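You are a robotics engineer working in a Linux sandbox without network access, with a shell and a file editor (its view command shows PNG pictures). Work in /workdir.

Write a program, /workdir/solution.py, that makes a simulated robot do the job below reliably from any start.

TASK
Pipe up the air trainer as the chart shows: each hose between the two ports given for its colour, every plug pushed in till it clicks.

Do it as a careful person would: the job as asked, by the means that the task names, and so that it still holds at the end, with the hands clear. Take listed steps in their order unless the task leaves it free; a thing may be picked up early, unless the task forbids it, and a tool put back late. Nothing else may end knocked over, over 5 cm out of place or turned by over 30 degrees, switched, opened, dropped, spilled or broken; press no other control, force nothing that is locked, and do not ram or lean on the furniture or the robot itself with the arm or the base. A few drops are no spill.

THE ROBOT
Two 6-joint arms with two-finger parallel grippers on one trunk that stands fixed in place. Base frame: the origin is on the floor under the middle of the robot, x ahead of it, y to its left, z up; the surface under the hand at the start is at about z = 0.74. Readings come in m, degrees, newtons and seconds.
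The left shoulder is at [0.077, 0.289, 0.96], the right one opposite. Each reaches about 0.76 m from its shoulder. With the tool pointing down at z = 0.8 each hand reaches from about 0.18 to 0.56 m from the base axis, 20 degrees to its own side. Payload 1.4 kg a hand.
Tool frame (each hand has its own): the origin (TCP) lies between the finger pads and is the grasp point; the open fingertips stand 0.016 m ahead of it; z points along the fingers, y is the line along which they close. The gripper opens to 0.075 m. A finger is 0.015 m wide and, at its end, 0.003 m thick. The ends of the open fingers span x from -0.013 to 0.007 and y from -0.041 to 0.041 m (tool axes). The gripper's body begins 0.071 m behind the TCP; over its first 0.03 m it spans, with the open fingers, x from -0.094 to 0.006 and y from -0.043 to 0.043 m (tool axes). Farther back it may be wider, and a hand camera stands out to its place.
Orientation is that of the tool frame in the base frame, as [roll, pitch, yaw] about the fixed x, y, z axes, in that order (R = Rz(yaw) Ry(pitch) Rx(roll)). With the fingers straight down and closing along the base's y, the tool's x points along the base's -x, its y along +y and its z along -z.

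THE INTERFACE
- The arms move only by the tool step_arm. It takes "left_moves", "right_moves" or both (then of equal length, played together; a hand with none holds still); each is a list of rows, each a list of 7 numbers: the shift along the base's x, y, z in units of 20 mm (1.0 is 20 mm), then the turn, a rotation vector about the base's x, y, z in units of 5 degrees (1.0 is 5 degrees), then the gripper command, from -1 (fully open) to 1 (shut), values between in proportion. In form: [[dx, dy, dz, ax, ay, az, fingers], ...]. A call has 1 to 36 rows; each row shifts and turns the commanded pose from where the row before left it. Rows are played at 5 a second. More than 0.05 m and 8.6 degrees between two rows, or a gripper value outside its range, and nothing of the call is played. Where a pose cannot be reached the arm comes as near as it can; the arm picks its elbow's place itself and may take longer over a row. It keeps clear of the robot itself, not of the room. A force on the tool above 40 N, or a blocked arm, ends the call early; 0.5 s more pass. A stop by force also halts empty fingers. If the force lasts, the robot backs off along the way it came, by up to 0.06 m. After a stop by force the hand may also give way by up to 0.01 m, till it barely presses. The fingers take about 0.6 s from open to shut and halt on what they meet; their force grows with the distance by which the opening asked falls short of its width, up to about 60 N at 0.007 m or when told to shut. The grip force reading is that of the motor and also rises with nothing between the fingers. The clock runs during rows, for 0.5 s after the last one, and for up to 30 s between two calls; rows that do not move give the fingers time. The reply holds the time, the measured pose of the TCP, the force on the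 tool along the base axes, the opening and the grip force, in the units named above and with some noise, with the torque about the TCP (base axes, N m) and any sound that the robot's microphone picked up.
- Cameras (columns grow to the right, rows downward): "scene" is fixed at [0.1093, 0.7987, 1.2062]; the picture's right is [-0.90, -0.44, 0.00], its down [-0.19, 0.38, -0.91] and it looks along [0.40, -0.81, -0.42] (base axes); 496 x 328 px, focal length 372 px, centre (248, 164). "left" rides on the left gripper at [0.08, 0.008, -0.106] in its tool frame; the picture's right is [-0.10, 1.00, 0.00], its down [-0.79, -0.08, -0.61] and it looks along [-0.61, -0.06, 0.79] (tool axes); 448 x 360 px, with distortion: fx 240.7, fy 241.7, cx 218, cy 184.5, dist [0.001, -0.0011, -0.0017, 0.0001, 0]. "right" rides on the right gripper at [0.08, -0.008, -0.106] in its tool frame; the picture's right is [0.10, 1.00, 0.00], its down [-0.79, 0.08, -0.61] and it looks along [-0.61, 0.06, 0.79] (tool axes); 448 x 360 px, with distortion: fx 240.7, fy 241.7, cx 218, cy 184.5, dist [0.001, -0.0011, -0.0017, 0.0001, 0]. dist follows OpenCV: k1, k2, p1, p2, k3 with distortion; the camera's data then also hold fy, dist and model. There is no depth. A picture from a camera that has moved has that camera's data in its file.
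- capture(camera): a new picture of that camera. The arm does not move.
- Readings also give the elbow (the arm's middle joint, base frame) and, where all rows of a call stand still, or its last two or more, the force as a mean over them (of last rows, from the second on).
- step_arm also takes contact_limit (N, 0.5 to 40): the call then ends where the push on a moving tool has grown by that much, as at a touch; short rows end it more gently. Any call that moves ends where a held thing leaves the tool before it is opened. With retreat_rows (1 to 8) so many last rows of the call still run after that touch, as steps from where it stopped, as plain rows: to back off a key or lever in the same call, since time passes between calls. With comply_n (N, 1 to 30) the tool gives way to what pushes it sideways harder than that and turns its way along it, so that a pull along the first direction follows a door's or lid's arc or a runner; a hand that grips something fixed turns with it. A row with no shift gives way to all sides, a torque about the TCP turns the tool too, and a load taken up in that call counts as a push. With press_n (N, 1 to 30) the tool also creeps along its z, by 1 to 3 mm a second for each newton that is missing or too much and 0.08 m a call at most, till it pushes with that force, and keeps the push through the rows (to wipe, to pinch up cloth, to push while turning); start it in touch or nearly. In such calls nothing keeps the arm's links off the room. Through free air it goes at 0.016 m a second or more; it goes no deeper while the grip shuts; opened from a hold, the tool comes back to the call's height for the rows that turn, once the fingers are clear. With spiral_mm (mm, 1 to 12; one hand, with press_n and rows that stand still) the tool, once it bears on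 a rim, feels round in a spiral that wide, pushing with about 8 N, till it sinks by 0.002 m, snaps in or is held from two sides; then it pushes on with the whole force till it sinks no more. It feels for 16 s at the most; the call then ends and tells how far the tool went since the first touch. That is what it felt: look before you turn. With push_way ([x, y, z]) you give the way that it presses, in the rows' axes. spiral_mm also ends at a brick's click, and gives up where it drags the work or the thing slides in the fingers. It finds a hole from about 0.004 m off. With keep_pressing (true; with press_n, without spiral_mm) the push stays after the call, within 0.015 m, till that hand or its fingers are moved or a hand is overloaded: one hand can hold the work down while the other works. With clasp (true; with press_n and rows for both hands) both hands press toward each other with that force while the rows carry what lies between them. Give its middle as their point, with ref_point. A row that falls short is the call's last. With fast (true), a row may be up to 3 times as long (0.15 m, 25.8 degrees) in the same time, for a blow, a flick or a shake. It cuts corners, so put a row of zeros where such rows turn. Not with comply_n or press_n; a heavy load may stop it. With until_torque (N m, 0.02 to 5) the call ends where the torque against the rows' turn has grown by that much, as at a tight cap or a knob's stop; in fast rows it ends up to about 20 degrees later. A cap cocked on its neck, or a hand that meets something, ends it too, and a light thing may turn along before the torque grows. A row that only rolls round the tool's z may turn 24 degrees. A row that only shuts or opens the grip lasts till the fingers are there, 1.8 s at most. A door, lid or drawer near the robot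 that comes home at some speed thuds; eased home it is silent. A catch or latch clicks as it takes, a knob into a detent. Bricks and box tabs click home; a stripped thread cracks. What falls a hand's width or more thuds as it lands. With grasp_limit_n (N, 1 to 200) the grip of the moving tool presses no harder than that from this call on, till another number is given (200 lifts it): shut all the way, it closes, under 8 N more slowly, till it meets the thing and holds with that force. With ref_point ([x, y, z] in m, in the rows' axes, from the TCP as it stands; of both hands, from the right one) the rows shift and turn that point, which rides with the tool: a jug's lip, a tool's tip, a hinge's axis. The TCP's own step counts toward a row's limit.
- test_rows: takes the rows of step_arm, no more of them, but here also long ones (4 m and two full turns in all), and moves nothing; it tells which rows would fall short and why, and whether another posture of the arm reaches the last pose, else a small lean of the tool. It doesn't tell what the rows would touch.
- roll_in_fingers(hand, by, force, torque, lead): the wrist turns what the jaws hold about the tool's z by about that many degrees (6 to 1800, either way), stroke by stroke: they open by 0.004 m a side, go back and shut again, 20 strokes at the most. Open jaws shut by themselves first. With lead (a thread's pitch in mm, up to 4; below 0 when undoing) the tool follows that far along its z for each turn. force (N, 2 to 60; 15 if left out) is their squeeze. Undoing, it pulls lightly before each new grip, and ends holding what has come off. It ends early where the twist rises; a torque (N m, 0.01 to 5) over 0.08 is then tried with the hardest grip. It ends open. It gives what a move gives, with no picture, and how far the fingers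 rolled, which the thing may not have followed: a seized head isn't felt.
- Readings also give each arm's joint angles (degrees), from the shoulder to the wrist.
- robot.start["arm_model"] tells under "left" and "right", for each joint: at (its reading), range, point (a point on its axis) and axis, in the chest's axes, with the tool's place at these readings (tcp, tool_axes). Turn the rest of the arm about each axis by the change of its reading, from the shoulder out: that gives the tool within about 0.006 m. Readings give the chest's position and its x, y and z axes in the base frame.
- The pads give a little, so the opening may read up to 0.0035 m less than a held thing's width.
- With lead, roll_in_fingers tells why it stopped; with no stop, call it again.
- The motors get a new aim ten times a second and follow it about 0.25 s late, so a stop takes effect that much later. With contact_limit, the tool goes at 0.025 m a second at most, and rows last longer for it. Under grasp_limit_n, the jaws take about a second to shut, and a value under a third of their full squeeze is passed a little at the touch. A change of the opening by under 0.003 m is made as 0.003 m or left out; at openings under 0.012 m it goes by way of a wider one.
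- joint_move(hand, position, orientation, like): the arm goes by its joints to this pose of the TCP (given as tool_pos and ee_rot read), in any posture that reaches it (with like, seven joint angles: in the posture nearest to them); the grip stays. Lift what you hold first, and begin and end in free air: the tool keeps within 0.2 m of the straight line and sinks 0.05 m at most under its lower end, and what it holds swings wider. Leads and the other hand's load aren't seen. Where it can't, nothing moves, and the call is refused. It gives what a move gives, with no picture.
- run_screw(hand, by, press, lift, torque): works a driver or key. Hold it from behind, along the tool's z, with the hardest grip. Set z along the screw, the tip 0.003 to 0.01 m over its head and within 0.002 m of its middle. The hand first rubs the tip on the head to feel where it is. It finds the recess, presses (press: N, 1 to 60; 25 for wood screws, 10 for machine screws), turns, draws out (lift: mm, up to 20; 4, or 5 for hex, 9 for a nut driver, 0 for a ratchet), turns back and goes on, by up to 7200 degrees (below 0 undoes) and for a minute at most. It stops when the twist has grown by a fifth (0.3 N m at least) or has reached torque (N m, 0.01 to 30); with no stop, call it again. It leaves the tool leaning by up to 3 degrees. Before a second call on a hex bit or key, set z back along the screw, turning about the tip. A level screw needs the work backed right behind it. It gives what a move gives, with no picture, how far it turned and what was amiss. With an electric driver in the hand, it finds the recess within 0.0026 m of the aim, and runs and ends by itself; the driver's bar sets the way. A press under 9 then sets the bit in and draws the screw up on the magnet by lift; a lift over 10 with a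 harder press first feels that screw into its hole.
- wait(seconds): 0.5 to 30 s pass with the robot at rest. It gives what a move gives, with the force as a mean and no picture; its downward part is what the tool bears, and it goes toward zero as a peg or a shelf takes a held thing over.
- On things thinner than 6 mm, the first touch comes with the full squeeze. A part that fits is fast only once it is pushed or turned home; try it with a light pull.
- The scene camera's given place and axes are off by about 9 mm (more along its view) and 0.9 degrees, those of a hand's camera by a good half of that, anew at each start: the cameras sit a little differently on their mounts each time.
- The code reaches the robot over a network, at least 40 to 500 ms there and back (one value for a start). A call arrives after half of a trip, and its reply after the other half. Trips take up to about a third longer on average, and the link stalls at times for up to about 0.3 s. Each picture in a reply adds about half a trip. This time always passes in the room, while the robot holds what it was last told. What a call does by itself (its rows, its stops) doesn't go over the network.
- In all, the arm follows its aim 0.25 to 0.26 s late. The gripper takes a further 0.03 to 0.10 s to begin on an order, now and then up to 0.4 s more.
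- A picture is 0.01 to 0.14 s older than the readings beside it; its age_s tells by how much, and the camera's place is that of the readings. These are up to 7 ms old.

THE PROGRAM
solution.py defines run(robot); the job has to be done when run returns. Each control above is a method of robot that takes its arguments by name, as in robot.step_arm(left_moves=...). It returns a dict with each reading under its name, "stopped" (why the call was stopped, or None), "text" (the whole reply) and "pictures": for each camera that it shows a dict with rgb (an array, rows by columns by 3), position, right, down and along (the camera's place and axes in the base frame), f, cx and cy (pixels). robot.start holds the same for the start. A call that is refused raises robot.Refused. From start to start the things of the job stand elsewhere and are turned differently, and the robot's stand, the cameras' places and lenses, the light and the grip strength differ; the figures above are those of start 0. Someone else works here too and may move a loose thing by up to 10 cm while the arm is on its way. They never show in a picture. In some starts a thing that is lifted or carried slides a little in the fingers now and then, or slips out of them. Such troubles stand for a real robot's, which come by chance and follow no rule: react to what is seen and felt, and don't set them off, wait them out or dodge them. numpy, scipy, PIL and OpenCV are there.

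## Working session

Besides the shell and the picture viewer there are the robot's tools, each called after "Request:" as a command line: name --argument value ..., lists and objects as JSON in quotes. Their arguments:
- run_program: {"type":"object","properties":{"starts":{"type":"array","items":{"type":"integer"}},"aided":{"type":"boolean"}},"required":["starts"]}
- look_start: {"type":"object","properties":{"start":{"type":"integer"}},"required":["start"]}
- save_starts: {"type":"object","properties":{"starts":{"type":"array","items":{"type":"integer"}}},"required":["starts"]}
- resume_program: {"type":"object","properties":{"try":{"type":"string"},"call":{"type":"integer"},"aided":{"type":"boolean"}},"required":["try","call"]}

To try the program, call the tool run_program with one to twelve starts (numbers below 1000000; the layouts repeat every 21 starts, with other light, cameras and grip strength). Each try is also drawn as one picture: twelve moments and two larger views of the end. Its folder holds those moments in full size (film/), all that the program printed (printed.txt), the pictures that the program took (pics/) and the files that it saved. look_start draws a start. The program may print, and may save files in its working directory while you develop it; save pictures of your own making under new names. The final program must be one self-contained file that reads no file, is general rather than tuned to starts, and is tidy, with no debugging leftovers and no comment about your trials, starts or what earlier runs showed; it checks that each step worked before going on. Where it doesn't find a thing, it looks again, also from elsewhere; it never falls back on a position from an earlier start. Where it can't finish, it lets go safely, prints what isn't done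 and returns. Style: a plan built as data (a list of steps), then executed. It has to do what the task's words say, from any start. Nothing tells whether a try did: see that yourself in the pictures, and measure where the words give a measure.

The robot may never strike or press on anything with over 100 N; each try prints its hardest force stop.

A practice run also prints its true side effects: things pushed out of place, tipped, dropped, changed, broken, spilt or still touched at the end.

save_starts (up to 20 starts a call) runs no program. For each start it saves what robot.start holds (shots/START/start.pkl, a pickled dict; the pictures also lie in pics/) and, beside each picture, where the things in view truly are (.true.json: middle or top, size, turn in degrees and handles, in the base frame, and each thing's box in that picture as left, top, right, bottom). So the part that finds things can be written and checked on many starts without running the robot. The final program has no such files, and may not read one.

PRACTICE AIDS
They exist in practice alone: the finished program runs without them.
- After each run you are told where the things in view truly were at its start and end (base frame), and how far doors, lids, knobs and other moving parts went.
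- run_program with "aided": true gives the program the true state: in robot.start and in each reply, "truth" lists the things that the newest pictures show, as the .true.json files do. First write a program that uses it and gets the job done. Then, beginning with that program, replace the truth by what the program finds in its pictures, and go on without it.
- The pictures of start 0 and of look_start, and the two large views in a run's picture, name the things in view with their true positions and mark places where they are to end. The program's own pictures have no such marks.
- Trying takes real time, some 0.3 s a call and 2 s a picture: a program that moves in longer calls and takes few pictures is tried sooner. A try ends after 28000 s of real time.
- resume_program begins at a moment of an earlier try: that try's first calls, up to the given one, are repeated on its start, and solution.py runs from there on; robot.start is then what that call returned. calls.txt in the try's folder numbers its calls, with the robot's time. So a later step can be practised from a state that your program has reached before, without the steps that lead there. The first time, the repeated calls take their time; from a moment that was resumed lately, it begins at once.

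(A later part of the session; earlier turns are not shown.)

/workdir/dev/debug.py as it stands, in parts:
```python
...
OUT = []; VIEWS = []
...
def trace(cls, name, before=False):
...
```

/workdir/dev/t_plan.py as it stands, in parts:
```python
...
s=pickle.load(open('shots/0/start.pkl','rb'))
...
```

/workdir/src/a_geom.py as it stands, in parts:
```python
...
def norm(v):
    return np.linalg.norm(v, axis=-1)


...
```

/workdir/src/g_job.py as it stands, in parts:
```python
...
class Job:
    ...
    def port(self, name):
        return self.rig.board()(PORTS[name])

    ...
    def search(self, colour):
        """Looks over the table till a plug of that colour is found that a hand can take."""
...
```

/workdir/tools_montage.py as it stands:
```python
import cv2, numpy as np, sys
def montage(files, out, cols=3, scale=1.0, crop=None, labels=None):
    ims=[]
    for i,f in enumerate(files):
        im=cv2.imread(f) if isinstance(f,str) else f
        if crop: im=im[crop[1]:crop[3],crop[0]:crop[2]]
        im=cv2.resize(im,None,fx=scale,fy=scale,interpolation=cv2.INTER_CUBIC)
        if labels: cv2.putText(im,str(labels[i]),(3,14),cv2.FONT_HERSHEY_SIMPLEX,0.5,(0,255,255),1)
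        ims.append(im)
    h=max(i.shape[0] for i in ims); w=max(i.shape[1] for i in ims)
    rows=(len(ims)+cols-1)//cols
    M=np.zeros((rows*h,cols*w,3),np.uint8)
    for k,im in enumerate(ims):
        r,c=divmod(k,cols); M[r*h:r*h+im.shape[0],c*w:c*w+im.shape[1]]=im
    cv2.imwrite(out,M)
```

```bash
cd /workdir && cat dev/lib.py | head -60; cat dev/t_plan.py; cat > dev/el.py <<'E'
import pickle,sys,glob,re,numpy as np
# elbow reading at the steep grasp, and how many pushes it took
for f in sorted(glob.glob('/workdir/runs/0[12][0-9]*/trace.txt')):
    d=f[:-10]
    if int(d.split('/')[-1][:3])<16: continue
    log=pickle.load(open(d+'/log.pkl','rb')); out=[]
    for l in open(f):
        m=re.match(r'(\d+) \S+ < close_on \[(\w+) (\w+)\].*',l)
        if m:
            h=re.search(m.group(2)[0].upper()+r'\((\S+) (\S+) (\S+) t\d+ a(\d+)',l)
            if h and 805<int(h.group(3))<830:
                r=log[int(m.group(1))][2]; out.append('%s%s(%s,%s)a%s e%.0f'%(m.group(2)[0],m.group(1),h.group(1),h.group(2),h.group(4),r[m.group(2)+'_joint angles'][3]))
    print(d.split('/')[-1],' '.join(out))
E
python3 dev/el.py
```

```text
import sys,glob,pickle,json,time,os
os.chdir('/workdir'); sys.path.insert(0,'/workdir')
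from tools_montage import montage
def load_src(ns,upto='z'):
    for f in sorted(glob.glob('src/*.py')):
        if os.path.basename(f)[0]<=upto: exec(compile(open(f).read(),f,'exec'),ns)
def log_pics(path):
    """(name, hand, picture, last reading, truth)"""
    L=pickle.load(open(path,'rb')); last=L[0][2]; out=[]
    for i,(n,kw,r) in enumerate(L):
        if 'left_tool_pos' in r: last=r
        for h,p in r.get('pictures',{}).items():
            if h!='scene': out.append((path.split('/')[1]+'_%d%s'%(i,h[0]),h,p,last,r.get('truth')))
    return out
def get_views(run):
    out={}
    for d in pickle.load(open(run+'/views.pkl','rb')):
        v=View(d['pic'],d['gap']); v.camera=Pose(*d['cam']); v.truth=d['truth']; v.raw=d['pic']['rgb']; out[d['i']]=v
        for k in ('held','mount','board','trainer'): setattr(v,k,d.get(k) and Pose(*d[k]))
        v.who=d.get('who'); v.colour=d.get('colour'); v.side=d['side']; v.i=d['i']
    return out
def draw_plug(v,plugs,zoom=4,half=40,at=None):
    im=cv2.resize(np.ascontiguousarray(v.raw[...,::-1]),None,fx=zoom,fy=zoom,interpolation=cv2.INTER_CUBIC)
    for p in plugs:
        loc=v.camera.inv()*p
        for q in list(PLUG.outline(v,loc)[1])+list(v.pixels(loc([[0,0,0],[0,0,0.05]]))):
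            cv2.circle(im,tuple(int(round((c+.5)*zoom-.5)) for c in q),1,(255,255,255),-1)
    if half is None: return im
    c=v.pixels(v.camera.inv()(plugs[0](MIDDLE) if at is None else at)); x,y=(np.clip(c,half,v.size-half)*zoom).astype(int)
    return im[y-half*zoom:y+half*zoom,x-half*zoom:x+half*zoom]
exec(open('/workdir/dev/lib.py').read()); load_src(globals())
import types
s=pickle.load(open('shots/0/start.pkl','rb'))
job=Job(types.SimpleNamespace(start=s)); rig=job.rig
for y0 in (-0.05,0.1):
    job.rig.estimate[1]=y0; job.plugged={}
    print('y0',y0)
    for colour,ports in CHART.items():
        for k,port in enumerate(ports):
            h=job.hand_for(colour,port); o=job.other(h); txt='%-17s'%port
            for a in (54,62,66):
                h.held=o.held=in_fingers(a,.008,.036)
                az=job.approach(h,port); pose=upright(h.held,job.port(port)-UP*.01,az)
                sh,saz=job.steep_grasp(h,port,az); txt+=' |a%d az %d free %.0f steep a%.0f az%.0f'%(a,az,1e3*job.clearance(pose,.03),angle_of(sh),saz)
                if k==0:
                    sb=job.standby(o,pose+UP*.018,colour); txt+=' apart %.0f clear %.0f'%(1e3*hands_apart(sb,pose),1e3*job.clearance(sb+UP*-.03,.02))
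            print('  ',txt)
            job.plugged[port]=True
    print([(lambda g:(round(angle_of(g[0])),int(g[1])))(job.steep_grasp(job.hand_for(c,p),p,-40*job.hand_for(c,p).outward)) for c in CHART for p in CHART[c]])
for colour in ('green','blue'):
  for h in job.hands:
    o=job.other(h)
    for a in (22,54,80,110):
        h.held=in_fingers(a,.008,.032); hp=job.holding_pose(h,colour); spot=job.hang_spot(); q,room=rig.joints(h,hp)
        R=tool(-20*o.outward,57); R2=tool(-80*o.outward,57)
        sp=np.r_[h.arm.base[:2]+[.4,0],spot[2]]; hi=job.holding_pose(h,colour,sp,0)
        print(colour,h.side,a,hp.p.round(3),np.degrees(q).round(),round(room),(hp.R@h.held.R[:,2]).round(2),'apart',[round(1e3*hands_apart(Pose(spot-R@[.018,0,0],R),hp)) for R in (R,R2)],'lift',np.degrees(rig.joints(h,hi)[0]).round(),round(rig.joints(h,hi)[1]))
016_start0 
016_start1 
016_start2 
016_start3 
017_start0 
017_start2 
018_start0 
018_start1 l97(579,123)a21 e39 r125(474,97)a25 e46
018_start2 l106(581,19)a29 e46 l117(581,19)a30 e45 r143(476,-5)a21 e73
018_start3 l88(579,-30)a39 e49 r113(474,-56)a22 e78
019_start0 l95(581,19)a30 e39 r127(478,-6)a22 e68 r243(583,-34)a29 e42 l265(575,170)a22 e54 r345(582,-88)a25 e46 l367(477,-85)a25 e46 r443(477,84)a26 e44 l469(486,171)a21 e92
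019_start1 l102(583,122)a21 e44 r134(480,96)a25 e45 r265(581,67)a39 e31 l288(578,271)a22 e60 r384(582,12)a34 e50 l408(477,16)a21 e72 r512(478,186)a39 e36 l544(489,271)a22 e97
019_start2 l129(583,19)a29 e44 r155(479,-5)a21 e72 r268(582,-35)a29 e42 l316(579,169)a22 e61 r397(582,-91)a22 e40 l427(475,-82)a21 e37 r501(478,83)a22 e36 l522(489,169)a22 e96 l530(488,169)a22 e96 l538(488,170)a21 e96
019_start3 l104(582,-31)a40 e47 r133(477,-56)a22 e78 r230(582,-83)a26 e38
020_start4 l128(583,20)a38 e37 l221(582,22)a34 e30 r444(582,-36)a27 e34 l490(578,169)a22 e35 r589(580,-91)a22 e39 l630(481,-88)a26 e26
020_start5 l107(582,18)a25 e33 r241(582,-37)a30 e37 r262(583,-37)a30 e44 r421(583,-37)a30 e36 r540(583,-93)a27 e38 l573(477,-86)a22 e41 l590(477,-85)a22 e40 r682(478,84)a26 e46 l725(583,19)a31 e47
020_start6 l151(584,22)a30 e44 r187(478,-4)a22 e74 r316(583,-33)a25 e37 l356(577,172)a22 e60 r458(582,-89)a22 e36 l501(481,-85)a22 e36 r609(477,87)a22 e41 l654(488,172)a22 e96
020_start7 l117(582,123)a23 e48 l134(581,123)a22 e49 r213(476,96)a27 e47 r400(585,67)a38 e37 l438(577,272)a22 e66 l458(577,272)a23 e67
```

```bash
cd /workdir && cat dev/t_inhand.py | head -50; sed -n '/^219 .*fetch blue/,/^394 /p' runs/020_start7/trace.txt | grep -v "sight" | cut -c1-210 | head -70
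```

```text
exec(open('/workdir/dev/lib.py').read()); load_src(globals())
def dataset(runs):
    out=[]
    for run in runs:
        V=get_views(run); last=None
        for i,v in V.items():
            if not (v.held and v.trainer and 'line_up' in v.who and v.truth): continue
            btn=[t for t in v.truth if 'button' in t['name']]
            y0=round((v.board.p[1])/0.05)*0.05
            B=Pose([0.53,y0,0.74],np.eye(3)); cam=B*v.trainer.inv()
            est=v.mount.inv()*v.held
            P=[np.array(t['centre']) for t in v.truth if t['name']==v.colour+' hose plug']
            c=min(P,key=lambda p:norm(cam.inv()(p)-est([0,0,.025])))
            err=est.inv()(cam.inv()(c))-[0,0,.025]
            out.append((run,i,v,est,err))
    return out
if __name__=='__main__':
    D=dataset(sorted(glob.glob('runs/019*')))
    ims=[]
    for k,(run,i,v,est,err) in enumerate(D):
        if k%4==0:
            v.camera=ORIGIN; im=draw_plug(v,[est],3,55); cv2.putText(im,'%s %d %s'%(run[-1],i,(err*1e3).round(1)),(3,14),0,.45,(0,255,255),1); ims.append(im)
    while len(ims)%6: ims.append(ims[0]*0)
    cv2.imwrite('tmp/m1.png',np.vstack([np.hstack(ims[k:k+6]) for k in range(0,len(ims),6)]))
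    print(len(D), np.array([d[4] for d in D]).std(0)*1e3, np.array([d[4] for d in D]).mean(0)*1e3); print(D[0][2].truth[1])
219 320s > fetch blue
219 320s > pick_up blue
226 333s      touch_down [427.6, 489.6, 760.9] F [-0.8, -0.2, 1.2] <390 524 747 t90> <423 479 747 t90>
227 334s < close_on [left blue] = None L(421 484 747 t90 a80 g13.0) <390 524 747 t90> <422 479 747 t90>
229 346s < pick_up  = None L(397 532 1242 t98 a80 g13.0) <443 448 873 t5> <392 532 1243 t97>
229 346s < fetch  = None L(397 532 1242 t98 a80 g13.0) <443 448 873 t5> <392 532 1243 t97>
229 346s > hand_over blue
230 354s > take_hanging right blue
243 370s < at_rest [right blue] =  L(421 13 1243 t98 a80 g13.0) <363 -25 869 t3> <416 13 1244 t98>
247 375s < at_rest [right blue] =  L(421 13 1243 t98 a80 g13.0) <363 -25 869 t3> <416 13 1245 t98>
247 375s   hose [362.7, -22.7, 988.7] [6.0, 4.0, 0.0]
247 375s < side_grasp [right] = [P(366 -25 844 az147 el3) P(359 -29 880 az43 el55)] L(421 13 1243 t98 a80 g13.0) <363 -25 869 t3> <416 13 1245 t98>
252 381s < at_rest [right blue] =  L(421 13 1243 t98 a80 g13.0) <363 -25 869 t3> <416 13 1245 t98>
255 386s < close_on [right blue] = None L(421 12 1243 t98 a80 g13.0) R(365 -25 869 t3 a54 g13.9) <364 -27 869 t4> <416 13 1245 t98>
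256 386s < take_hanging  = None L(421 12 1243 t98 a80 g13.0) R(365 -24 870 t3 a54 g13.9) <364 -27 869 t4> <416 13 1245 t98>
256 386s > let_hang right left blue
260 401s < let_hang  = None R(422 8 1240 t94 a54 g13.9) <423 7 1239 t93> <344 4 887 t21>
260 401s > take_hanging left blue
276 419s < at_rest [left blue] =  R(422 8 1241 t94 a54 g13.9) <422 8 1240 t93> <351 5 888 t21>
280 423s < at_rest [left blue] =  R(422 9 1241 t94 a54 g13.9) <422 8 1240 t93> <353 4 888 t20>
280 423s   hose [355.9, -8.2, 1006.3] [6.0, 12.0, 0.0]
280 423s < side_grasp [left] = [P(353 12 864 az-83 el17) P(347 4 900 az-9 el56)] R(422 9 1241 t94 a54 g13.9) <422 8 1240 t93> <353 4 888 t20>
285 428s < at_rest [left blue] =  R(422 9 1241 t94 a54 g13.9) <422 8 1240 t93> <353 4 888 t20>
288 433s < close_on [left blue] = None L(354 3 888 t17 a62 g13.0) R(422 9 1241 t94 a54 g13.9) <422 8 1240 t93> <355 0 890 t17>
289 433s < take_hanging  = None L(354 3 889 t17 a62 g13.0) R(422 9 1241 t94 a54 g13.9) <422 8 1240 t93> <355 -1 890 t17>
289 433s < hand_over  = None L(354 3 889 t17 a62 g13.0) R(422 9 1241 t94 a54 g13.9) <422 8 1240 t93> <355 -1 890 t17>
289 433s > plug_in blue main valve IN
289 433s < approach [right main valve IN] = 60 L(354 3 889 t17 a62 g13.0) R(422 9 1241 t94 a54 g13.9) <422 8 1240 t93> <355 -1 890 t17>
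289 433s < standby [left blue] = P(535 258 910 az-25 el62) L(354 3 889 t17 a62 g13.0) R(422 9 1241 t94 a54 g13.9) <422 8 1240 t93> <355 -1 890 t17>
295 447s < line_up [right blue] = None L(535 254 898 t1 a62 g13.0) R(579 63 833 t0 a54 g13.9) <578 60 831 t1> <537 249 901 t1>
299 451s < line_up [right blue] = None L(535 254 897 t1 a62 g13.0) R(582 62 830 t0 a54 g13.9) <581 60 831 t0> <537 249 900 t1>
300 451s < tip_offset [right main valve IN] = [1.3, -5.4, 4.4] L(535 254 897 t1 a62 g13.0) R(583 62 831 t1 a54 g13.9) <581 60 831 t0> <537 249 900 t1>
302 456s < tip_offset [right main valve IN] = [3.1, -3.2, 0.3] L(535 254 897 t1 a62 g13.0) R(584 65 827 t1 a54 g13.9) <583 62 827 t1> <536 249 900 t1>
304 460s < tip_offset [right main valve IN] = [4.4, -2.1, 0.4] L(535 254 897 t1 a62 g13.0) R(585 66 827 t2 a54 g13.9) <584 63 827 t1> <536 249 900 t1>
306 465s < tip_offset [right main valve IN] = [2.5, 0.4, 0.2] L(535 254 897 t1 a62 g13.0) R(583 68 827 t2 a54 g13.9) <582 66 827 t1> <536 249 900 t1>
308 469s < tip_offset [right main valve IN] = [2.5, 0.5, 0.2] L(535 254 897 t2 a62 g13.0) R(584 68 827 t1 a54 g13.9) <582 66 827 t1> <536 249 900 t1>
310 474s < tip_offset [right main valve IN] = [2.5, 0.7, 0.1] L(535 254 897 t1 a62 g13.0) R(584 68 827 t2 a54 g13.9) <582 66 827 t2> <536 249 900 t1>
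312 478s < tip_offset [right main valve IN] = [2.5, 0.8, 0.1] L(535 254 897 t1 a62 g13.0) R(584 68 827 t1 a54 g13.9) <582 66 827 t2> <536 249 900 t1>
314 483s < tip_offset [right main valve IN] = [2.6, 1.1, 0.1] L(535 254 897 t1 a62 g13.0) R(584 69 827 t1 a54 g13.9) <582 67 827 t2> <536 249 900 t1>
314 483s < feel_in [right main valve IN] = False L(535 254 897 t1 a62 g13.0) R(584 69 827 t1 a54 g13.9) <582 67 827 t2> <536 249 900 t1>
315 483s < tip_offset [right main valve IN] = [2.7, 1.2, 0.1] L(535 254 897 t1 a62 g13.0) R(584 69 827 t1 a54 g13.9) <582 67 827 t2> <536 249 900 t1>
315 483s < pull_out [right main valve IN] = None L(535 254 897 t1 a62 g13.0) R(584 69 827 t1 a54 g13.9) <582 67 827 t2> <536 249 900 t1>
320 490s < line_up [right blue] = None L(535 254 897 t1 a62 g13.0) R(577 61 839 t1 a54 g13.9) <573 61 835 t2> <536 249 899 t1>
324 494s < line_up [right blue] = None L(535 254 897 t1 a62 g13.0) R(579 59 831 t1 a54 g13.9) <576 59 832 t1> <536 249 899 t1>
325 494s < tip_offset [right main valve IN] = [-3.5, -5.8, 5.5] L(535 254 897 t1 a62 g13.0) R(578 61 833 t1 a54 g13.9) <576 59 832 t1> <536 249 899 t1>
327 498s < tip_offset [right main valve IN] = [-0.6, -6.0, 0.5] L(535 254 897 t1 a62 g13.0) R(580 62 828 t1 a54 g13.9) <579 59 827 t1> <536 249 899 t1>
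329 503s < tip_offset [right main valve IN] = [0.6, -5.1, 0.4] L(535 254 897 t1 a62 g13.0) R(582 62 828 t1 a54 g13.9) <580 60 827 t1> <536 249 899 t1>
331 507s < tip_offset [right main valve IN] = [2.5, -3.9, 0.5] L(535 254 897 t1 a62 g13.0) R(583 64 827 t2 a54 g13.9) <581 61 827 t2> <536 249 899 t1>
333 512s < tip_offset [right main valve IN] = [3.7, -1.8, 0.5] L(535 254 897 t1 a62 g13.0) R(584 66 827 t2 a54 g13.9) <582 63 827 t2> <537 249 899 t1>
335 516s < tip_offset [right main valve IN] = [3.4, 0.4, 0.4] L(535 254 897 t1 a62 g13.0) R(584 68 827 t3 a54 g13.9) <582 66 827 t3> <536 249 899 t1>
337 521s < tip_offset [right main valve IN] = [3.1, 0.9, 0.4] L(536 253 897 t1 a62 g13.0) R(583 69 828 t3 a54 g13.9) <581 67 827 t3> <537 249 899 t1>
339 525s < tip_offset [right main valve IN] = [3.1, 1.2, 0.3] L(536 254 897 t1 a62 g13.0) R(583 69 828 t3 a54 g13.9) <582 67 827 t3> <536 249 900 t1>
339 525s < feel_in [right main valve IN] = False L(536 254 897 t1 a62 g13.0) R(583 69 828 t3 a54 g13.9) <582 67 827 t3> <536 249 900 t1>
340 525s < tip_offset [right main valve IN] = [3.1, 1.2, 0.3] L(536 254 897 t1 a62 g13.0) R(583 69 828 t3 a54 g13.9) <582 67 827 t3> <536 249 900 t1>
340 525s < pull_out [right main valve IN] = None L(536 254 897 t1 a62 g13.0) R(583 69 828 t3 a54 g13.9) <582 67 827 t3> <536 249 900 t1>
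345 532s < line_up [right blue] = None L(536 253 897 t1 a62 g13.0) R(581 67 833 t1 a54 g13.9) <579 66 834 t3> <537 249 899 t1>
349 536s < line_up [right blue] = None L(536 253 897 t1 a62 g13.0) R(582 68 829 t0 a54 g13.9) <580 66 827 t3> <537 249 899 t1>
350 536s < tip_offset [right main valve IN] = [0.7, 1.1, 0.5] L(536 253 897 t1 a62 g13.0) R(582 68 828 t0 a54 g13.9) <580 66 827 t3> <537 249 899 t1>
352 540s < tip_offset [right main valve IN] = [5.1, -0.8, 0.7] L(536 253 897 t1 a62 g13.0) R(586 67 828 t0 a54 g13.9) <585 64 827 t3> <537 249 899 t1>
354 545s < tip_offset [right main valve IN] = [5.6, 1.5, 0.7] L(536 253 897 t1 a62 g13.0) R(587 70 828 t1 a54 g13.9) <585 67 827 t2> <537 249 900 t1>
356 550s < tip_offset [right main valve IN] = [5.2, 4.6, 0.7] L(536 253 897 t1 a62 g13.0) R(586 72 828 t1 a54 g13.9) <584 70 827 t2> <537 249 900 t1>
358 554s < tip_offset [right main valve IN] = [5.4, 8.7, 0.6] L(536 253 897 t1 a62 g13.0) R(586 76 828 t2 a54 g13.9) <584 74 827 t2> <537 249 900 t1>
360 559s < tip_offset [right main valve IN] = [-5.4, 11.0, -9.3] L(536 253 897 t1 a62 g13.0) R(577 78 818 t1 a54 g13.9) <575 76 817 t4> <537 249 900 t1>
360 559s < feel_in [right main valve IN] = False L(536 253 897 t1 a62 g13.0) R(577 78 818 t1 a54 g13.9) <575 76 817 t4> <537 249 900 t1>
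361 559s < tip_offset [right main valve IN] = [-5.4, 11.0, -9.3] L(536 253 897 t1 a62 g13.0) R(577 79 818 t1 a54 g13.9) <575 76 817 t4> <537 249 900 t1>
362 562s      push [577.4, 75.7, 831.2] F [6.8, 4.8, -0.5] <579 79 820 t2> <537 249 900 t1>
363 563s      push [575.6, 74.9, 829.0] F [-8.9, -4.8, 0.4] <578 78 819 t2> <537 249 900 t1>
363 563s < push [right] = None L(536 253 897 t1 a62 g13.0) R(579 81 819 t1 a54 g13.9) <578 78 819 t2> <537 249 900 t1>
364 563s < tip_offset [right main valve IN] = [-2.4, 11.9, -7.9] L(536 253 897 t1 a62 g13.0) R(580 80 820 t1 a54 g13.9) <577 77 818 t2> <537 249 900 t1>
365 566s      push [587.3, 81.8, 844.6] F [8.1, 5.7, -3.4] <590 85 832 t3> <537 249 900 t1>
```

```bash
cd /workdir && cat > dev/feel.py <<'E'
import sys,glob,re,numpy as np
P={"supply A": (45, 170), "supply B": (-45, 170), "button IN": (-55, 85), "button OUT": (-55, -5),"cylinder IN": (-55, -85), "main valve PILOT": (50, 20), "main valve IN": (50, -35),"main valve OUT": (50, -90)}
for f in sorted(sum((glob.glob('/workdir/runs/%s*/trace.txt'%a) for a in sys.argv[1:]),[])):
    print(f.split('/')[-2]); seq=[]
    for l in open(f):
        m=re.search(r'< approach \[(\w+) (.*?)\] = (\S+)',l)
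        if m: side,port,az=m.group(1),m.group(2),np.radians(float(m.group(3))); fw=np.array([np.cos(az),np.sin(az)]); sw=np.array([-fw[1],fw[0]])
        if '< line_up' in l: seq=[]
        m=re.search(r'< tip_offset .*? = (\[.*?\])',l)
        if m:
            t=np.array(eval(m.group(1))); T=np.array([[float(x) for x in g] for g in re.findall(r'<(\S+) (\S+) (\S+) t',l)])
            ports=np.array([[530+P[port][0],y+P[port][1]] for y in (-50,0,50,100)])
            b=np.array([float(x) for x in re.search(side[0].upper()+r'\((\S+) (\S+) (\S+)',l).groups()])
            tr=T[np.linalg.norm(T-b,axis=1).argmin()][:2] if len(T) else b[:2]; d=tr-ports; d=d[np.linalg.norm(d,axis=1).argmin()]
            seq.append('%4.1f,%4.1f%s(%2.0f,%2.0f)'%(t[:2]@fw,t[:2]@sw,'v' if t[2]<-1.2 else '^' if t[2]>1.5 else ' ',d@fw,d@sw))
        if '< feel_in' in l: print('  %4s %s %-6s %s'%(l.split()[0],side[0],port[-6:],'T' if 'True' in l else 'F'),' '.join(seq))
E
python3 dev/feel.py 019 020
```

```text
019_start0
    82 l  PILOT T -5.7, 0.1^(-6,-0) -2.9, 3.0 (-4, 3) -0.2, 2.3 (-1, 1)  1.7, 0.4v( 1,-1)  1.8, 0.4v( 1,-1)
   113 r on OUT T -4.7, 1.4^(-2, 2) -2.9,-0.4 (-1, 1) -2.3,-0.6v( 0, 0)
   235 r lve IN T -4.6,-1.6^(-3,-1) -2.6,-0.2 (-1,-0) -1.3,-0.3v( 0, 0) -1.2,-0.3v( 0, 0)
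   257 l pply A T -3.3,-0.4^(-2,-1) -1.8, 0.4v(-1, 0)
   331 r ve OUT T -4.4,-1.5^(-5,-1)  0.4,-2.3 ( 0,-1)  1.5,-0.4v( 1, 0)  1.5,-0.5v( 1, 0)
   359 l der IN T -3.8, 0.6^(-3, 1) -0.9, 0.4v( 0, 0)
   435 r ton IN T -4.1,-0.7^(-4,-0) -0.7,-0.2 ( 0, 0)  0.2,-0.7v( 1, 0)
   461 l pply B T -3.3,-1.3^(-3,-1) -1.5, 0.4v(-1, 0)
019_start1
    94 l  PILOT T -4.0,-0.0^( 1,-1) -3.9, 0.4v( 1, 1) -3.8, 0.3v( 1, 1)
   120 r on OUT T -3.5,-0.0^(-1,-0) -1.5,-0.1v( 0, 0)
   254 r lve IN T -5.3,-0.8^(-5,-1) -2.8, 1.1 (-3, 2) -0.3,-0.2v(-1,-1) -0.3,-0.1v( 0, 0)
   281 l pply A T -3.7,-0.2^(-1,-1) -2.8, 0.4v( 0, 0)
   376 r ve OUT T -3.6,-1.4^(-3,-2) -1.3,-0.0v( 0, 0)
   400 l der IN T -4.2, 0.2^(-4, 0) -1.4, 0.7v(-1, 1) -0.8, 0.5v( 0, 0)
   498 r ton IN T -4.8,-1.8^(-7,-2) -0.3, 1.4 (-3, 2)  2.1, 1.6 (-0, 1)  3.1,-0.1v( 1,-1)
   530 l pply B T -3.5,-0.6 (-2,-1) -0.8, 0.4 ( 1,-0) -0.8, 0.4v( 1,-0)
019_start2
    78 l  PILOT T -3.1, 0.6^(-2, 0) -0.2, 0.0v( 0, 0)  0.1, 0.0v( 1,-1)
   108 l  PILOT F -11.1,-8.2v(-8,-7) -11.9,-8.6v(-9,-8)
   118 l  PILOT T -1.0,-0.3^( 0, 0) -1.1, 0.0v( 0, 0)
   144 r on OUT T -3.8,-0.8^(-3,-0) -0.9,-0.6v(-1,-1) -0.6,-0.5v( 0, 0)
   245 r lve IN F -4.1,-0.5^(-4, 0) -2.3,-3.2 (-2,-2) -0.2,-3.7 ( 1,-3)  1.4,-2.2 ( 2,-1)  4.2,-1.1 ( 5,-1)  6.6,-1.0 ( 7, 0)  5.1, 9.8v( 6,10)
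   260 r lve IN T -6.3, 0.5^(-5, 1) -3.7,-3.8 (-3,-3) -2.7,-5.3 (-2,-5) -1.1,-0.4v(-1, 1)
   290 l pply A F -3.0, 0.3^(-3, 0) -0.3, 4.6 ( 0, 4)  1.6, 3.4 ( 2, 3)  4.3, 1.0 ( 5, 0)  6.5, 1.8 ( 7, 2)  4.7,-9.4v( 6,-10)
   305 l pply A T -5.5, 0.1^(-5,-0) -4.7, 4.2 (-5, 4) -2.6, 4.6 (-2, 4) -0.7, 0.2v( 1,-1)
   384 r ve OUT T -4.9,-0.7^(-1,-0) -4.4,-0.5v( 0, 0)
   419 l der IN T -4.3, 0.4 (-6, 0) -4.0,-2.8 (-5,-3) -1.9,-1.6 (-3,-1)  0.8, 0.3v(-0, 1)  1.0, 0.2v( 0, 0)
   494 r ton IN T -3.3,-2.2^(-3,-1)  0.0,-0.4v( 0, 0)  0.2,-0.2v( 0, 0)
   515 l pply B T -4.0, 0.2^(-3, 0) -2.3, 0.2v( 0, 0)
   563 l pply B F -5.1, 0.3^(-5,-0) -7.7,-0.7 (-7,-1) -7.6,-0.8 (-7,-1) -7.5,-0.7 (-7,-1) -7.4,-0.7 (-7,-1) -7.2,-0.7 (-6,-0) -7.0,-0.7 (-6,-0) -6.8,-0.6 (-6,-1)
   587 l pply B F -5.1,-0.5^(-6,-1) -7.4,-1.4 (-8,-1) -7.4,-1.4 (-8,-1) -7.2,-1.4 (-7,-1) -7.1,-1.3 (-7,-1) -7.0,-1.3 (-7,-1) -6.9,-1.2 (-6,-0) -6.6,-1.2 (-6,-0)
   609 l pply B F -0.7,-0.2^(-1,-1) -2.4,-0.9 (-3,-1) -2.3,-0.9 (-2,-1) -2.1,-0.9 (-2,-1) -2.1,-0.8 (-2,-1) -1.8,-0.8 (-2,-1) -1.7,-0.8 (-1,-1) -1.3,-0.7 (-1,-1)
   634 l pply B F -5.6,-0.5^(-6,-1) -6.8,-0.6 (-7,-1) -6.7,-0.6 (-7,-1) -6.6,-0.6 (-7,-1) -6.4,-0.6 (-6,-0) -6.4,-0.5 (-6,-0) -6.1,-0.5 (-6,-0) -6.0,-0.5 (-6,-1)
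   646 l pply B F -5.5,-0.1^(-6,-0) -8.9,-0.8v(-9,-1)
   668 l pply B F -0.9,-0.3^(-2,-1) -1.9,-0.7 (-2,-1) -1.8,-0.7 (-2,-1) -1.7,-0.6 (-2,-1) -1.5,-0.6 (-2,-1) -1.4,-0.7 (-2,-1) -1.3,-0.5 (-1,-1) -0.9,-0.5 (-1,-1)
   693 l pply B F -4.1, 0.1^(-5,-0) -5.6,-0.5 (-6,-0) -5.4,-0.5 (-6,-1) -5.4,-0.5 (-6,-1) -5.2,-0.5 (-6,-1) -5.1,-0.4 (-5,-0) -4.9,-0.3 (-5,-0) -4.7,-0.3 (-5,-0)
   705 l pply B F -6.6,-0.6^(-7,-1) -9.2,-1.2v(-9,-1)
   729 l pply B F  0.1, 1.0^(-1, 1)  0.2, 0.7 (-1, 1)  0.3, 0.8 (-1, 1)  0.3, 0.8 ( 0, 0)  0.4, 0.7 ( 0, 0)  0.6, 0.7 ( 0, 0)  0.7, 0.7 ( 0, 0)  0.8, 0.7 ( 0, 0)
019_start3
    90 l  PILOT T -3.8, 0.9 (-3, 2) -4.2,-1.1 (-3,-1) -1.3, 0.3 ( 0, 0) -0.6, 0.0v( 0, 0)
   122 r on OUT T -3.9,-1.3^(-2,-1) -2.0,-0.5v( 0, 0)
   222 r lve IN T -6.0,-2.4^(-6,-2) -2.3, 0.0v(-1,-0) -1.6,-0.2v(-1, 1)
   251 l pply A T -4.6, 0.3^( 3,-0) -1.9,-0.4v( 6,-1)  1.1, 0.7v( 9,-0) -0.1,-6.5v( 8,-6)
020_start4
    98 l  PILOT T -4.4, 0.4^(-6,-0) -1.6, 4.5 (-3, 4)  1.1, 2.7 (-1, 2)  2.1, 0.3v(-1,-1)  2.4, 0.3v( 1,-1)
   191 l  PILOT T -4.7, 0.0^( 0, 0) -4.8, 0.2v( 0, 0)
   390 r lve IN F -4.7,-2.0^(-3,-1) -2.4,-4.7 (-1,-4) -1.1,-4.8 ( 1,-4)  1.4,-2.7 ( 3,-2)  3.3,-1.2 ( 4,-0)  6.9, 0.2 ( 8, 2)  6.0, 9.5v( 8, 9)
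   408 r lve IN F -11.1,-0.3^(-9, 0) -13.5,-0.0v(-11,-1)
   427 r lve IN T  1.3,-1.8^( 4,-1) -1.1, 0.0v( 1,-0)
   462 l pply A T -5.2, 0.0^(-4,-0) -1.0, 0.4v( 1,-1) -0.8, 0.4v( 1,-1)
   572 r ve OUT T -5.7,-0.1^(-4, 0) -4.4,-3.9 (-3,-3) -2.9,-4.0 (-1,-3) -2.5,-0.5v(-0, 1)
   610 l der IN T -5.4, 2.0^(-6, 1) -0.6, 0.1 (-2,-1)  1.3, 0.5v( 0, 0)  1.7, 0.4v( 0, 0)
020_start5
    81 l  PILOT T -4.0, 0.6^(-4, 1) -0.4, 2.7 (-1, 2)  0.5, 0.4v( 1,-1)  0.7, 0.5v( 1,-1)
   225 r lve IN T -5.5, 0.2^(-5, 1) -4.1,-0.4 (-4, 0) -2.0,-1.9 (-2,-1)  0.2,-0.2v( 1, 1)  0.3,-0.2v( 1, 1)
   392 r lve IN T -4.8, 0.0^( 4,-0) -2.8, 0.1v( 6,-0) -1.7, 0.0v( 7, 0)  0.6, 0.2v( 8, 0)  1.9, 0.2v(10, 0)
   517 r ve OUT T -3.8,-1.5^(-2,-1) -3.6,-3.6 (-1,-3) -0.5,-0.7v( 2, 1) -0.2,-0.7v( 2, 1)
   559 l der IN T -4.9, 0.2^(-4, 0) -1.5,-2.8 (-1,-3) -0.6, 0.0v( 0, 0)
   666 r ton IN T -6.0, 0.2^(-4, 0) -3.0, 1.5 (-2, 1) -2.1,-0.2v( 0, 0)
   703 l pply B T -5.5, 1.3^(-3, 1) -3.3, 2.3 (-2, 2) -0.4, 0.3v( 1,-0) -0.4, 0.3v( 1,-0)
020_start6
   136 l  PILOT T -4.4, 0.7 (-5, 0) -1.5, 2.3 (-3, 1)  0.6, 0.0 (-1,-1)  1.2, 0.3v( 1,-1)
   168 r on OUT T -4.8,-2.2^(-6,-1) -0.5, 0.6 (-2, 1)  1.3,-0.3v( 0, 0)
   299 r lve IN T -5.3,-0.7^(-6,-0) -1.2,-3.4 (-3,-3)  0.5,-4.0 (-1,-3)  1.4,-0.3v(-0, 1)
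   333 l pply A T -4.8,-0.1^(-3,-1)  0.2, 0.3v( 1,-0)  0.2, 0.4v( 1,-0)
   442 r ve OUT T -5.3,-1.4 (-6,-0) -2.6,-3.1 (-5,-2) -1.9,-2.0 (-3,-1)  0.3,-1.1v(-0, 1)
   478 l der IN T -5.8, 0.3 (-5, 0) -0.7, 4.2 (-0, 4) -0.4, 0.2v( 0, 0)
   587 r ton IN T -5.3,-0.5 (-4,-0) -3.3, 1.7 (-2, 2) -1.7, 0.5 (-1, 1)  0.3,-0.3v( 1, 0)  0.4,-0.1v( 1, 0)
   634 l pply B T -5.2,-0.3^(-4,-0) -3.2, 2.3 (-3, 2) -1.5, 2.1 (-1, 1)  1.1, 0.3 ( 2,-1)  1.3, 0.3v( 2,-1)  1.4, 0.4v( 3,-0)
020_start7
    94 l  PILOT T -4.6, 0.3^( 0, 0) -4.5, 0.1v( 0, 0)
   155 r on OUT T -4.4,-1.0^(-9,-0) -7.8, 1.4v(-12, 2)
   181 r on OUT F -7.7, 0.7^(-12, 1) -11.2,-1.7v(-15,-1)
   198 r on OUT T  0.5,-0.3^(-4, 0)  3.7,-0.1 (-1, 1)  5.1,-0.6v( 0, 0)
   314 r lve IN F -4.0,-3.8^(-4,-3) -1.2,-4.3 (-1,-4)  0.4,-4.9 ( 0,-4)  1.6,-2.0 ( 2,-1)  1.7,-1.9 ( 2,-1)  1.9,-1.8 ( 2,-1)  1.9,-1.8 ( 2,-1)  2.3,-1.7 ( 3,-1)
   339 r lve IN F -6.8, 0.1^(-7, 0) -5.5,-2.5 (-6,-2) -4.1,-3.1 (-4,-3) -2.1,-4.1 (-3,-3)  0.3,-4.1 (-1,-3)  2.0,-2.7 ( 2,-1)  2.3,-2.2 ( 2, 0)  2.6,-2.1 ( 3,-1)
   360 r lve IN F  1.3,-0.1 ( 1, 1)  1.9,-4.8 ( 2,-5)  4.1,-4.1 ( 4,-3)  6.6,-2.2 ( 6,-1) 10.2,-0.3 (10, 1)  6.8,10.2v( 7,10)
   385 r lve IN T -4.2,-2.8^(-4,-3) -4.5,-2.7 (-5,-2) -2.2,-4.3 (-2,-4) -0.3,-2.9 (-1,-2)  1.4,-0.4v( 1, 1)
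   415 l pply A T -4.7,-0.0^(-1,-1) -3.9, 0.3v( 0, 0)
```

```bash
cd /workdir && cat > dev/hang.py <<'E'
import sys,glob,re,numpy as np
for f in sorted(sum((glob.glob('/workdir/runs/%s*/trace.txt'%a) for a in sys.argv[1:]),[])):
    print(f.split('/')[-2]); k=0
    for l in open(f):
        w=l.split()
        if len(w)>4 and w[2]=='>' and w[3] in('pick_up','unplug'): col=w[4]; k=0; s=''
        if 'touch_down' in l and len(re.findall(r'<(\S+) (\S+) (\S+) t',l))==2:
            p=np.array(eval(re.search(r'\[.*?\]',l).group(0))); T=np.array([[float(x) for x in g] for g in re.findall(r'<(\S+) (\S+) (\S+) t',l)])
            T=T[np.argsort(np.linalg.norm(T-p,axis=1))]; s='other dy %+.0f'%(T[1,1]-T[0,1])
        m=re.search(r'  hose (\[.*?\]) (\[.*?\])',l)
        if m: hose=np.array(eval(m.group(1)))+eval(m.group(2))
        m=re.search(r'< side_grasp \[(\w+)\] = \[P\((\S+) (\S+) (\S+) az(\S+) el(\d+)\) P\(.*? az(\S+) el(\d+)',l)
        if m:
            k+=1; side=m.group(1); x,y,z,az,el,taz,tel=map(float,m.groups()[1:]); a,e=np.radians([az,el]); ax=np.array([np.cos(a)*np.sin(e),np.sin(a)*np.sin(e),np.cos(e)])
            d=hose-[x,y,z]; d-=ax*(d@ax); txt='  %-6s #%d %-5s tilt %2.0f to %4.0f  curves %2.0f mm to %4.0f  tool az %4.0f el %2.0f'%(col,k,side,el,az,np.linalg.norm(d),np.degrees(np.arctan2(d[1],d[0])),taz,tel)
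        if '< take_hanging' in l: print(txt,re.search(side[0].upper()+r'\(.*? (a\d+)',l).group(1),s if k==1 else '')
E
python3 dev/hang.py 019 020
```

```text
019_start0
  red    #1 left  tilt  9 to   91  curves 13 mm to  162  tool az  -71 el 70 a62 other dy -55
  red    #2 right tilt 27 to  -64  curves 42 mm to  144  tool az   72 el 72 a54 
  blue   #1 right tilt  4 to  -94  curves  6 mm to  128  tool az   56 el 61 a58 other dy +55
  blue   #2 left  tilt 28 to   57  curves 48 mm to -129  tool az  -94 el 78 a54 
  yellow #1 left  tilt  8 to  106  curves 13 mm to  164  tool az  -70 el 70 a62 other dy -55
  yellow #2 right tilt 28 to  -59  curves 46 mm to  148  tool az   77 el 72 a54 
  green  #1 right tilt 11 to  -37  curves 17 mm to   63  tool az   63 el 55 a54 other dy -55
  green  #2 left  tilt 29 to   74  curves 55 mm to  -74  tool az  -70 el 76 a54 
019_start1
  red    #1 left  tilt  9 to  -48  curves  7 mm to  -74  tool az  -56 el 45 a54 other dy +48
  red    #2 right tilt 29 to  -66  curves 64 mm to   90  tool az   88 el 80 a54 
  blue   #1 right tilt  2 to  -78  curves  8 mm to  149  tool az   56 el 60 a58 other dy +55
  blue   #2 left  tilt 25 to   63  curves 47 mm to -124  tool az  -97 el 77 a54 
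  yellow #1 left  tilt  6 to   93  curves 16 mm to  149  tool az  -56 el 71 a66 other dy -52
  yellow #2 right tilt 24 to  -47  curves 41 mm to  167  tool az   96 el 72 a54 
  green  #1 right tilt  9 to   -5  curves 21 mm to   89  tool az   62 el 50 a54 other dy -48
  green  #2 left  tilt 32 to   57  curves 67 mm to  -98  tool az  -93 el 81 a54 
019_start2
  red    #1 left  tilt 18 to  -37  curves 17 mm to  161  tool az  -60 el 49 a66 other dy +51
  red    #2 right tilt 21 to  -66  curves 53 mm to   86  tool az   80 el 71 a54 
  blue   #1 right tilt  3 to -124  curves  4 mm to  108  tool az   55 el 61 a58 other dy +56
  blue   #2 left  tilt 27 to   68  curves 48 mm to -120  tool az  -97 el 80 a54 
  yellow #1 left  tilt  5 to  113  curves 22 mm to   46  tool az  -22 el 57 a54 other dy +49
  yellow #2 right tilt 32 to  -95  curves 43 mm to   62  tool az   90 el 86 a54 
  green  #1 right tilt  9 to  -16  curves 15 mm to   53  tool az   62 el 52 a54 other dy -56
  green  #2 left  tilt 30 to   82  curves 57 mm to  -69  tool az  -60 el 77 a54 
019_start3
  red    #1 left  tilt  8 to   28  curves 16 mm to  -45  tool az  -61 el 53 a54 other dy +56
  red    #2 right tilt 26 to  -73  curves 47 mm to   77  tool az   70 el 74 a54 
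  blue   #1 right tilt  3 to  -11  curves  3 mm to   18  tool az   57 el 57 a58 other dy -52
  blue   #2 left  tilt 32 to  -21  curves 54 mm to  167  tool az -106 el 58 a66 
020_start4
  red    #1 left  tilt  7 to  151  curves 13 mm to  105  tool az  -54 el 72 a66 other dy +52
  red    #2 right tilt 12 to  116  curves 16 mm to -133  tool az   49 el 61 a66 
  red    #3 left  tilt 19 to -148  curves 14 mm to   33  tool az  -44 el 61 a58 
  blue   #1 right tilt 14 to   95  curves 23 mm to  -69  tool az   11 el 56 a58 other dy -25
  blue   #2 left  tilt 17 to -110  curves 36 mm to   61  tool az   -3 el 57 a54 
  yellow #1 left  tilt  6 to  165  curves 17 mm to  123  tool az  -54 el 71 a66 other dy +46
  yellow #2 right tilt 19 to   91  curves 28 mm to -132  tool az  103 el 47 a65 
  green  #1 right tilt 13 to  -36  curves 56 mm to  141  tool az  104 el 64 a54 other dy +55
020_start5
  red    #1 left  tilt  8 to  152  curves 11 mm to   96  tool az  -49 el 69 a62 other dy +55
  red    #2 right tilt  8 to  135  curves 11 mm to -154  tool az   65 el 59 a63 
  blue   #1 right tilt  3 to -177  curves 11 mm to   33  tool az   53 el 56 a54 other dy +53
  blue   #2 left  tilt 14 to  -93  curves 32 mm to   78  tool az   -1 el 58 a58 
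  blue   #1 left  tilt 21 to  175  curves 49 mm to  -28  tool az  -23 el 74 a53 
  blue   #2 right tilt 29 to  142  curves 49 mm to  -43  tool az   21 el 66 a54 
  yellow #1 left  tilt 12 to  152  curves  5 mm to   71  tool az  -34 el 70 a58 other dy +51
  yellow #2 right tilt 18 to  101  curves 28 mm to -120  tool az    2 el 68 a66 
  green  #1 right tilt 16 to -150  curves 11 mm to   -8  tool az   30 el 70 a54 other dy -46
  green  #2 left  tilt  7 to -125  curves 19 mm to  173  tool az  -66 el 58 a62 
020_start6
  red    #1 right tilt 14 to  -12  curves 20 mm to  106  tool az   66 el 50 a54 other dy -13
  red    #2 left  tilt 16 to -157  curves 46 mm to   20  tool az   -6 el 68 a54 
  blue   #1 right tilt  3 to  108  curves  7 mm to  -12  tool az   53 el 56 a58 other dy +53
  blue   #3 left  tilt 11 to -105  curves 26 mm to   67  tool az  -13 el 58 a58 
  yellow #1 left  tilt  5 to  170  curves 19 mm to  128  tool az  -78 el 68 a66 other dy +53
  yellow #2 right tilt 14 to   87  curves 14 mm to -153  tool az   50 el 55 a66 
  green  #1 right tilt 17 to -140  curves 11 mm to   40  tool az   58 el 70 a54 other dy -55
  green  #2 left  tilt  9 to -105  curves 22 mm to  161  tool az  -61 el 59 a66 
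020_start7
  red    #1 left  tilt  2 to  136  curves 28 mm to -103  tool az  -55 el 56 a54 other dy -56
  red    #2 right tilt  6 to  162  curves 21 mm to   34  tool az   51 el 56 a55 
  blue   #1 right tilt  3 to  147  curves  9 mm to   14  tool az   43 el 55 a54 other dy +45
  blue   #2 left  tilt 17 to  -83  curves 34 mm to   83  tool az   -9 el 56 a62 
  yellow #1 left  tilt  7 to  -80  curves 14 mm to  -32  tool az  -52 el 48 a54 other dy -52
```

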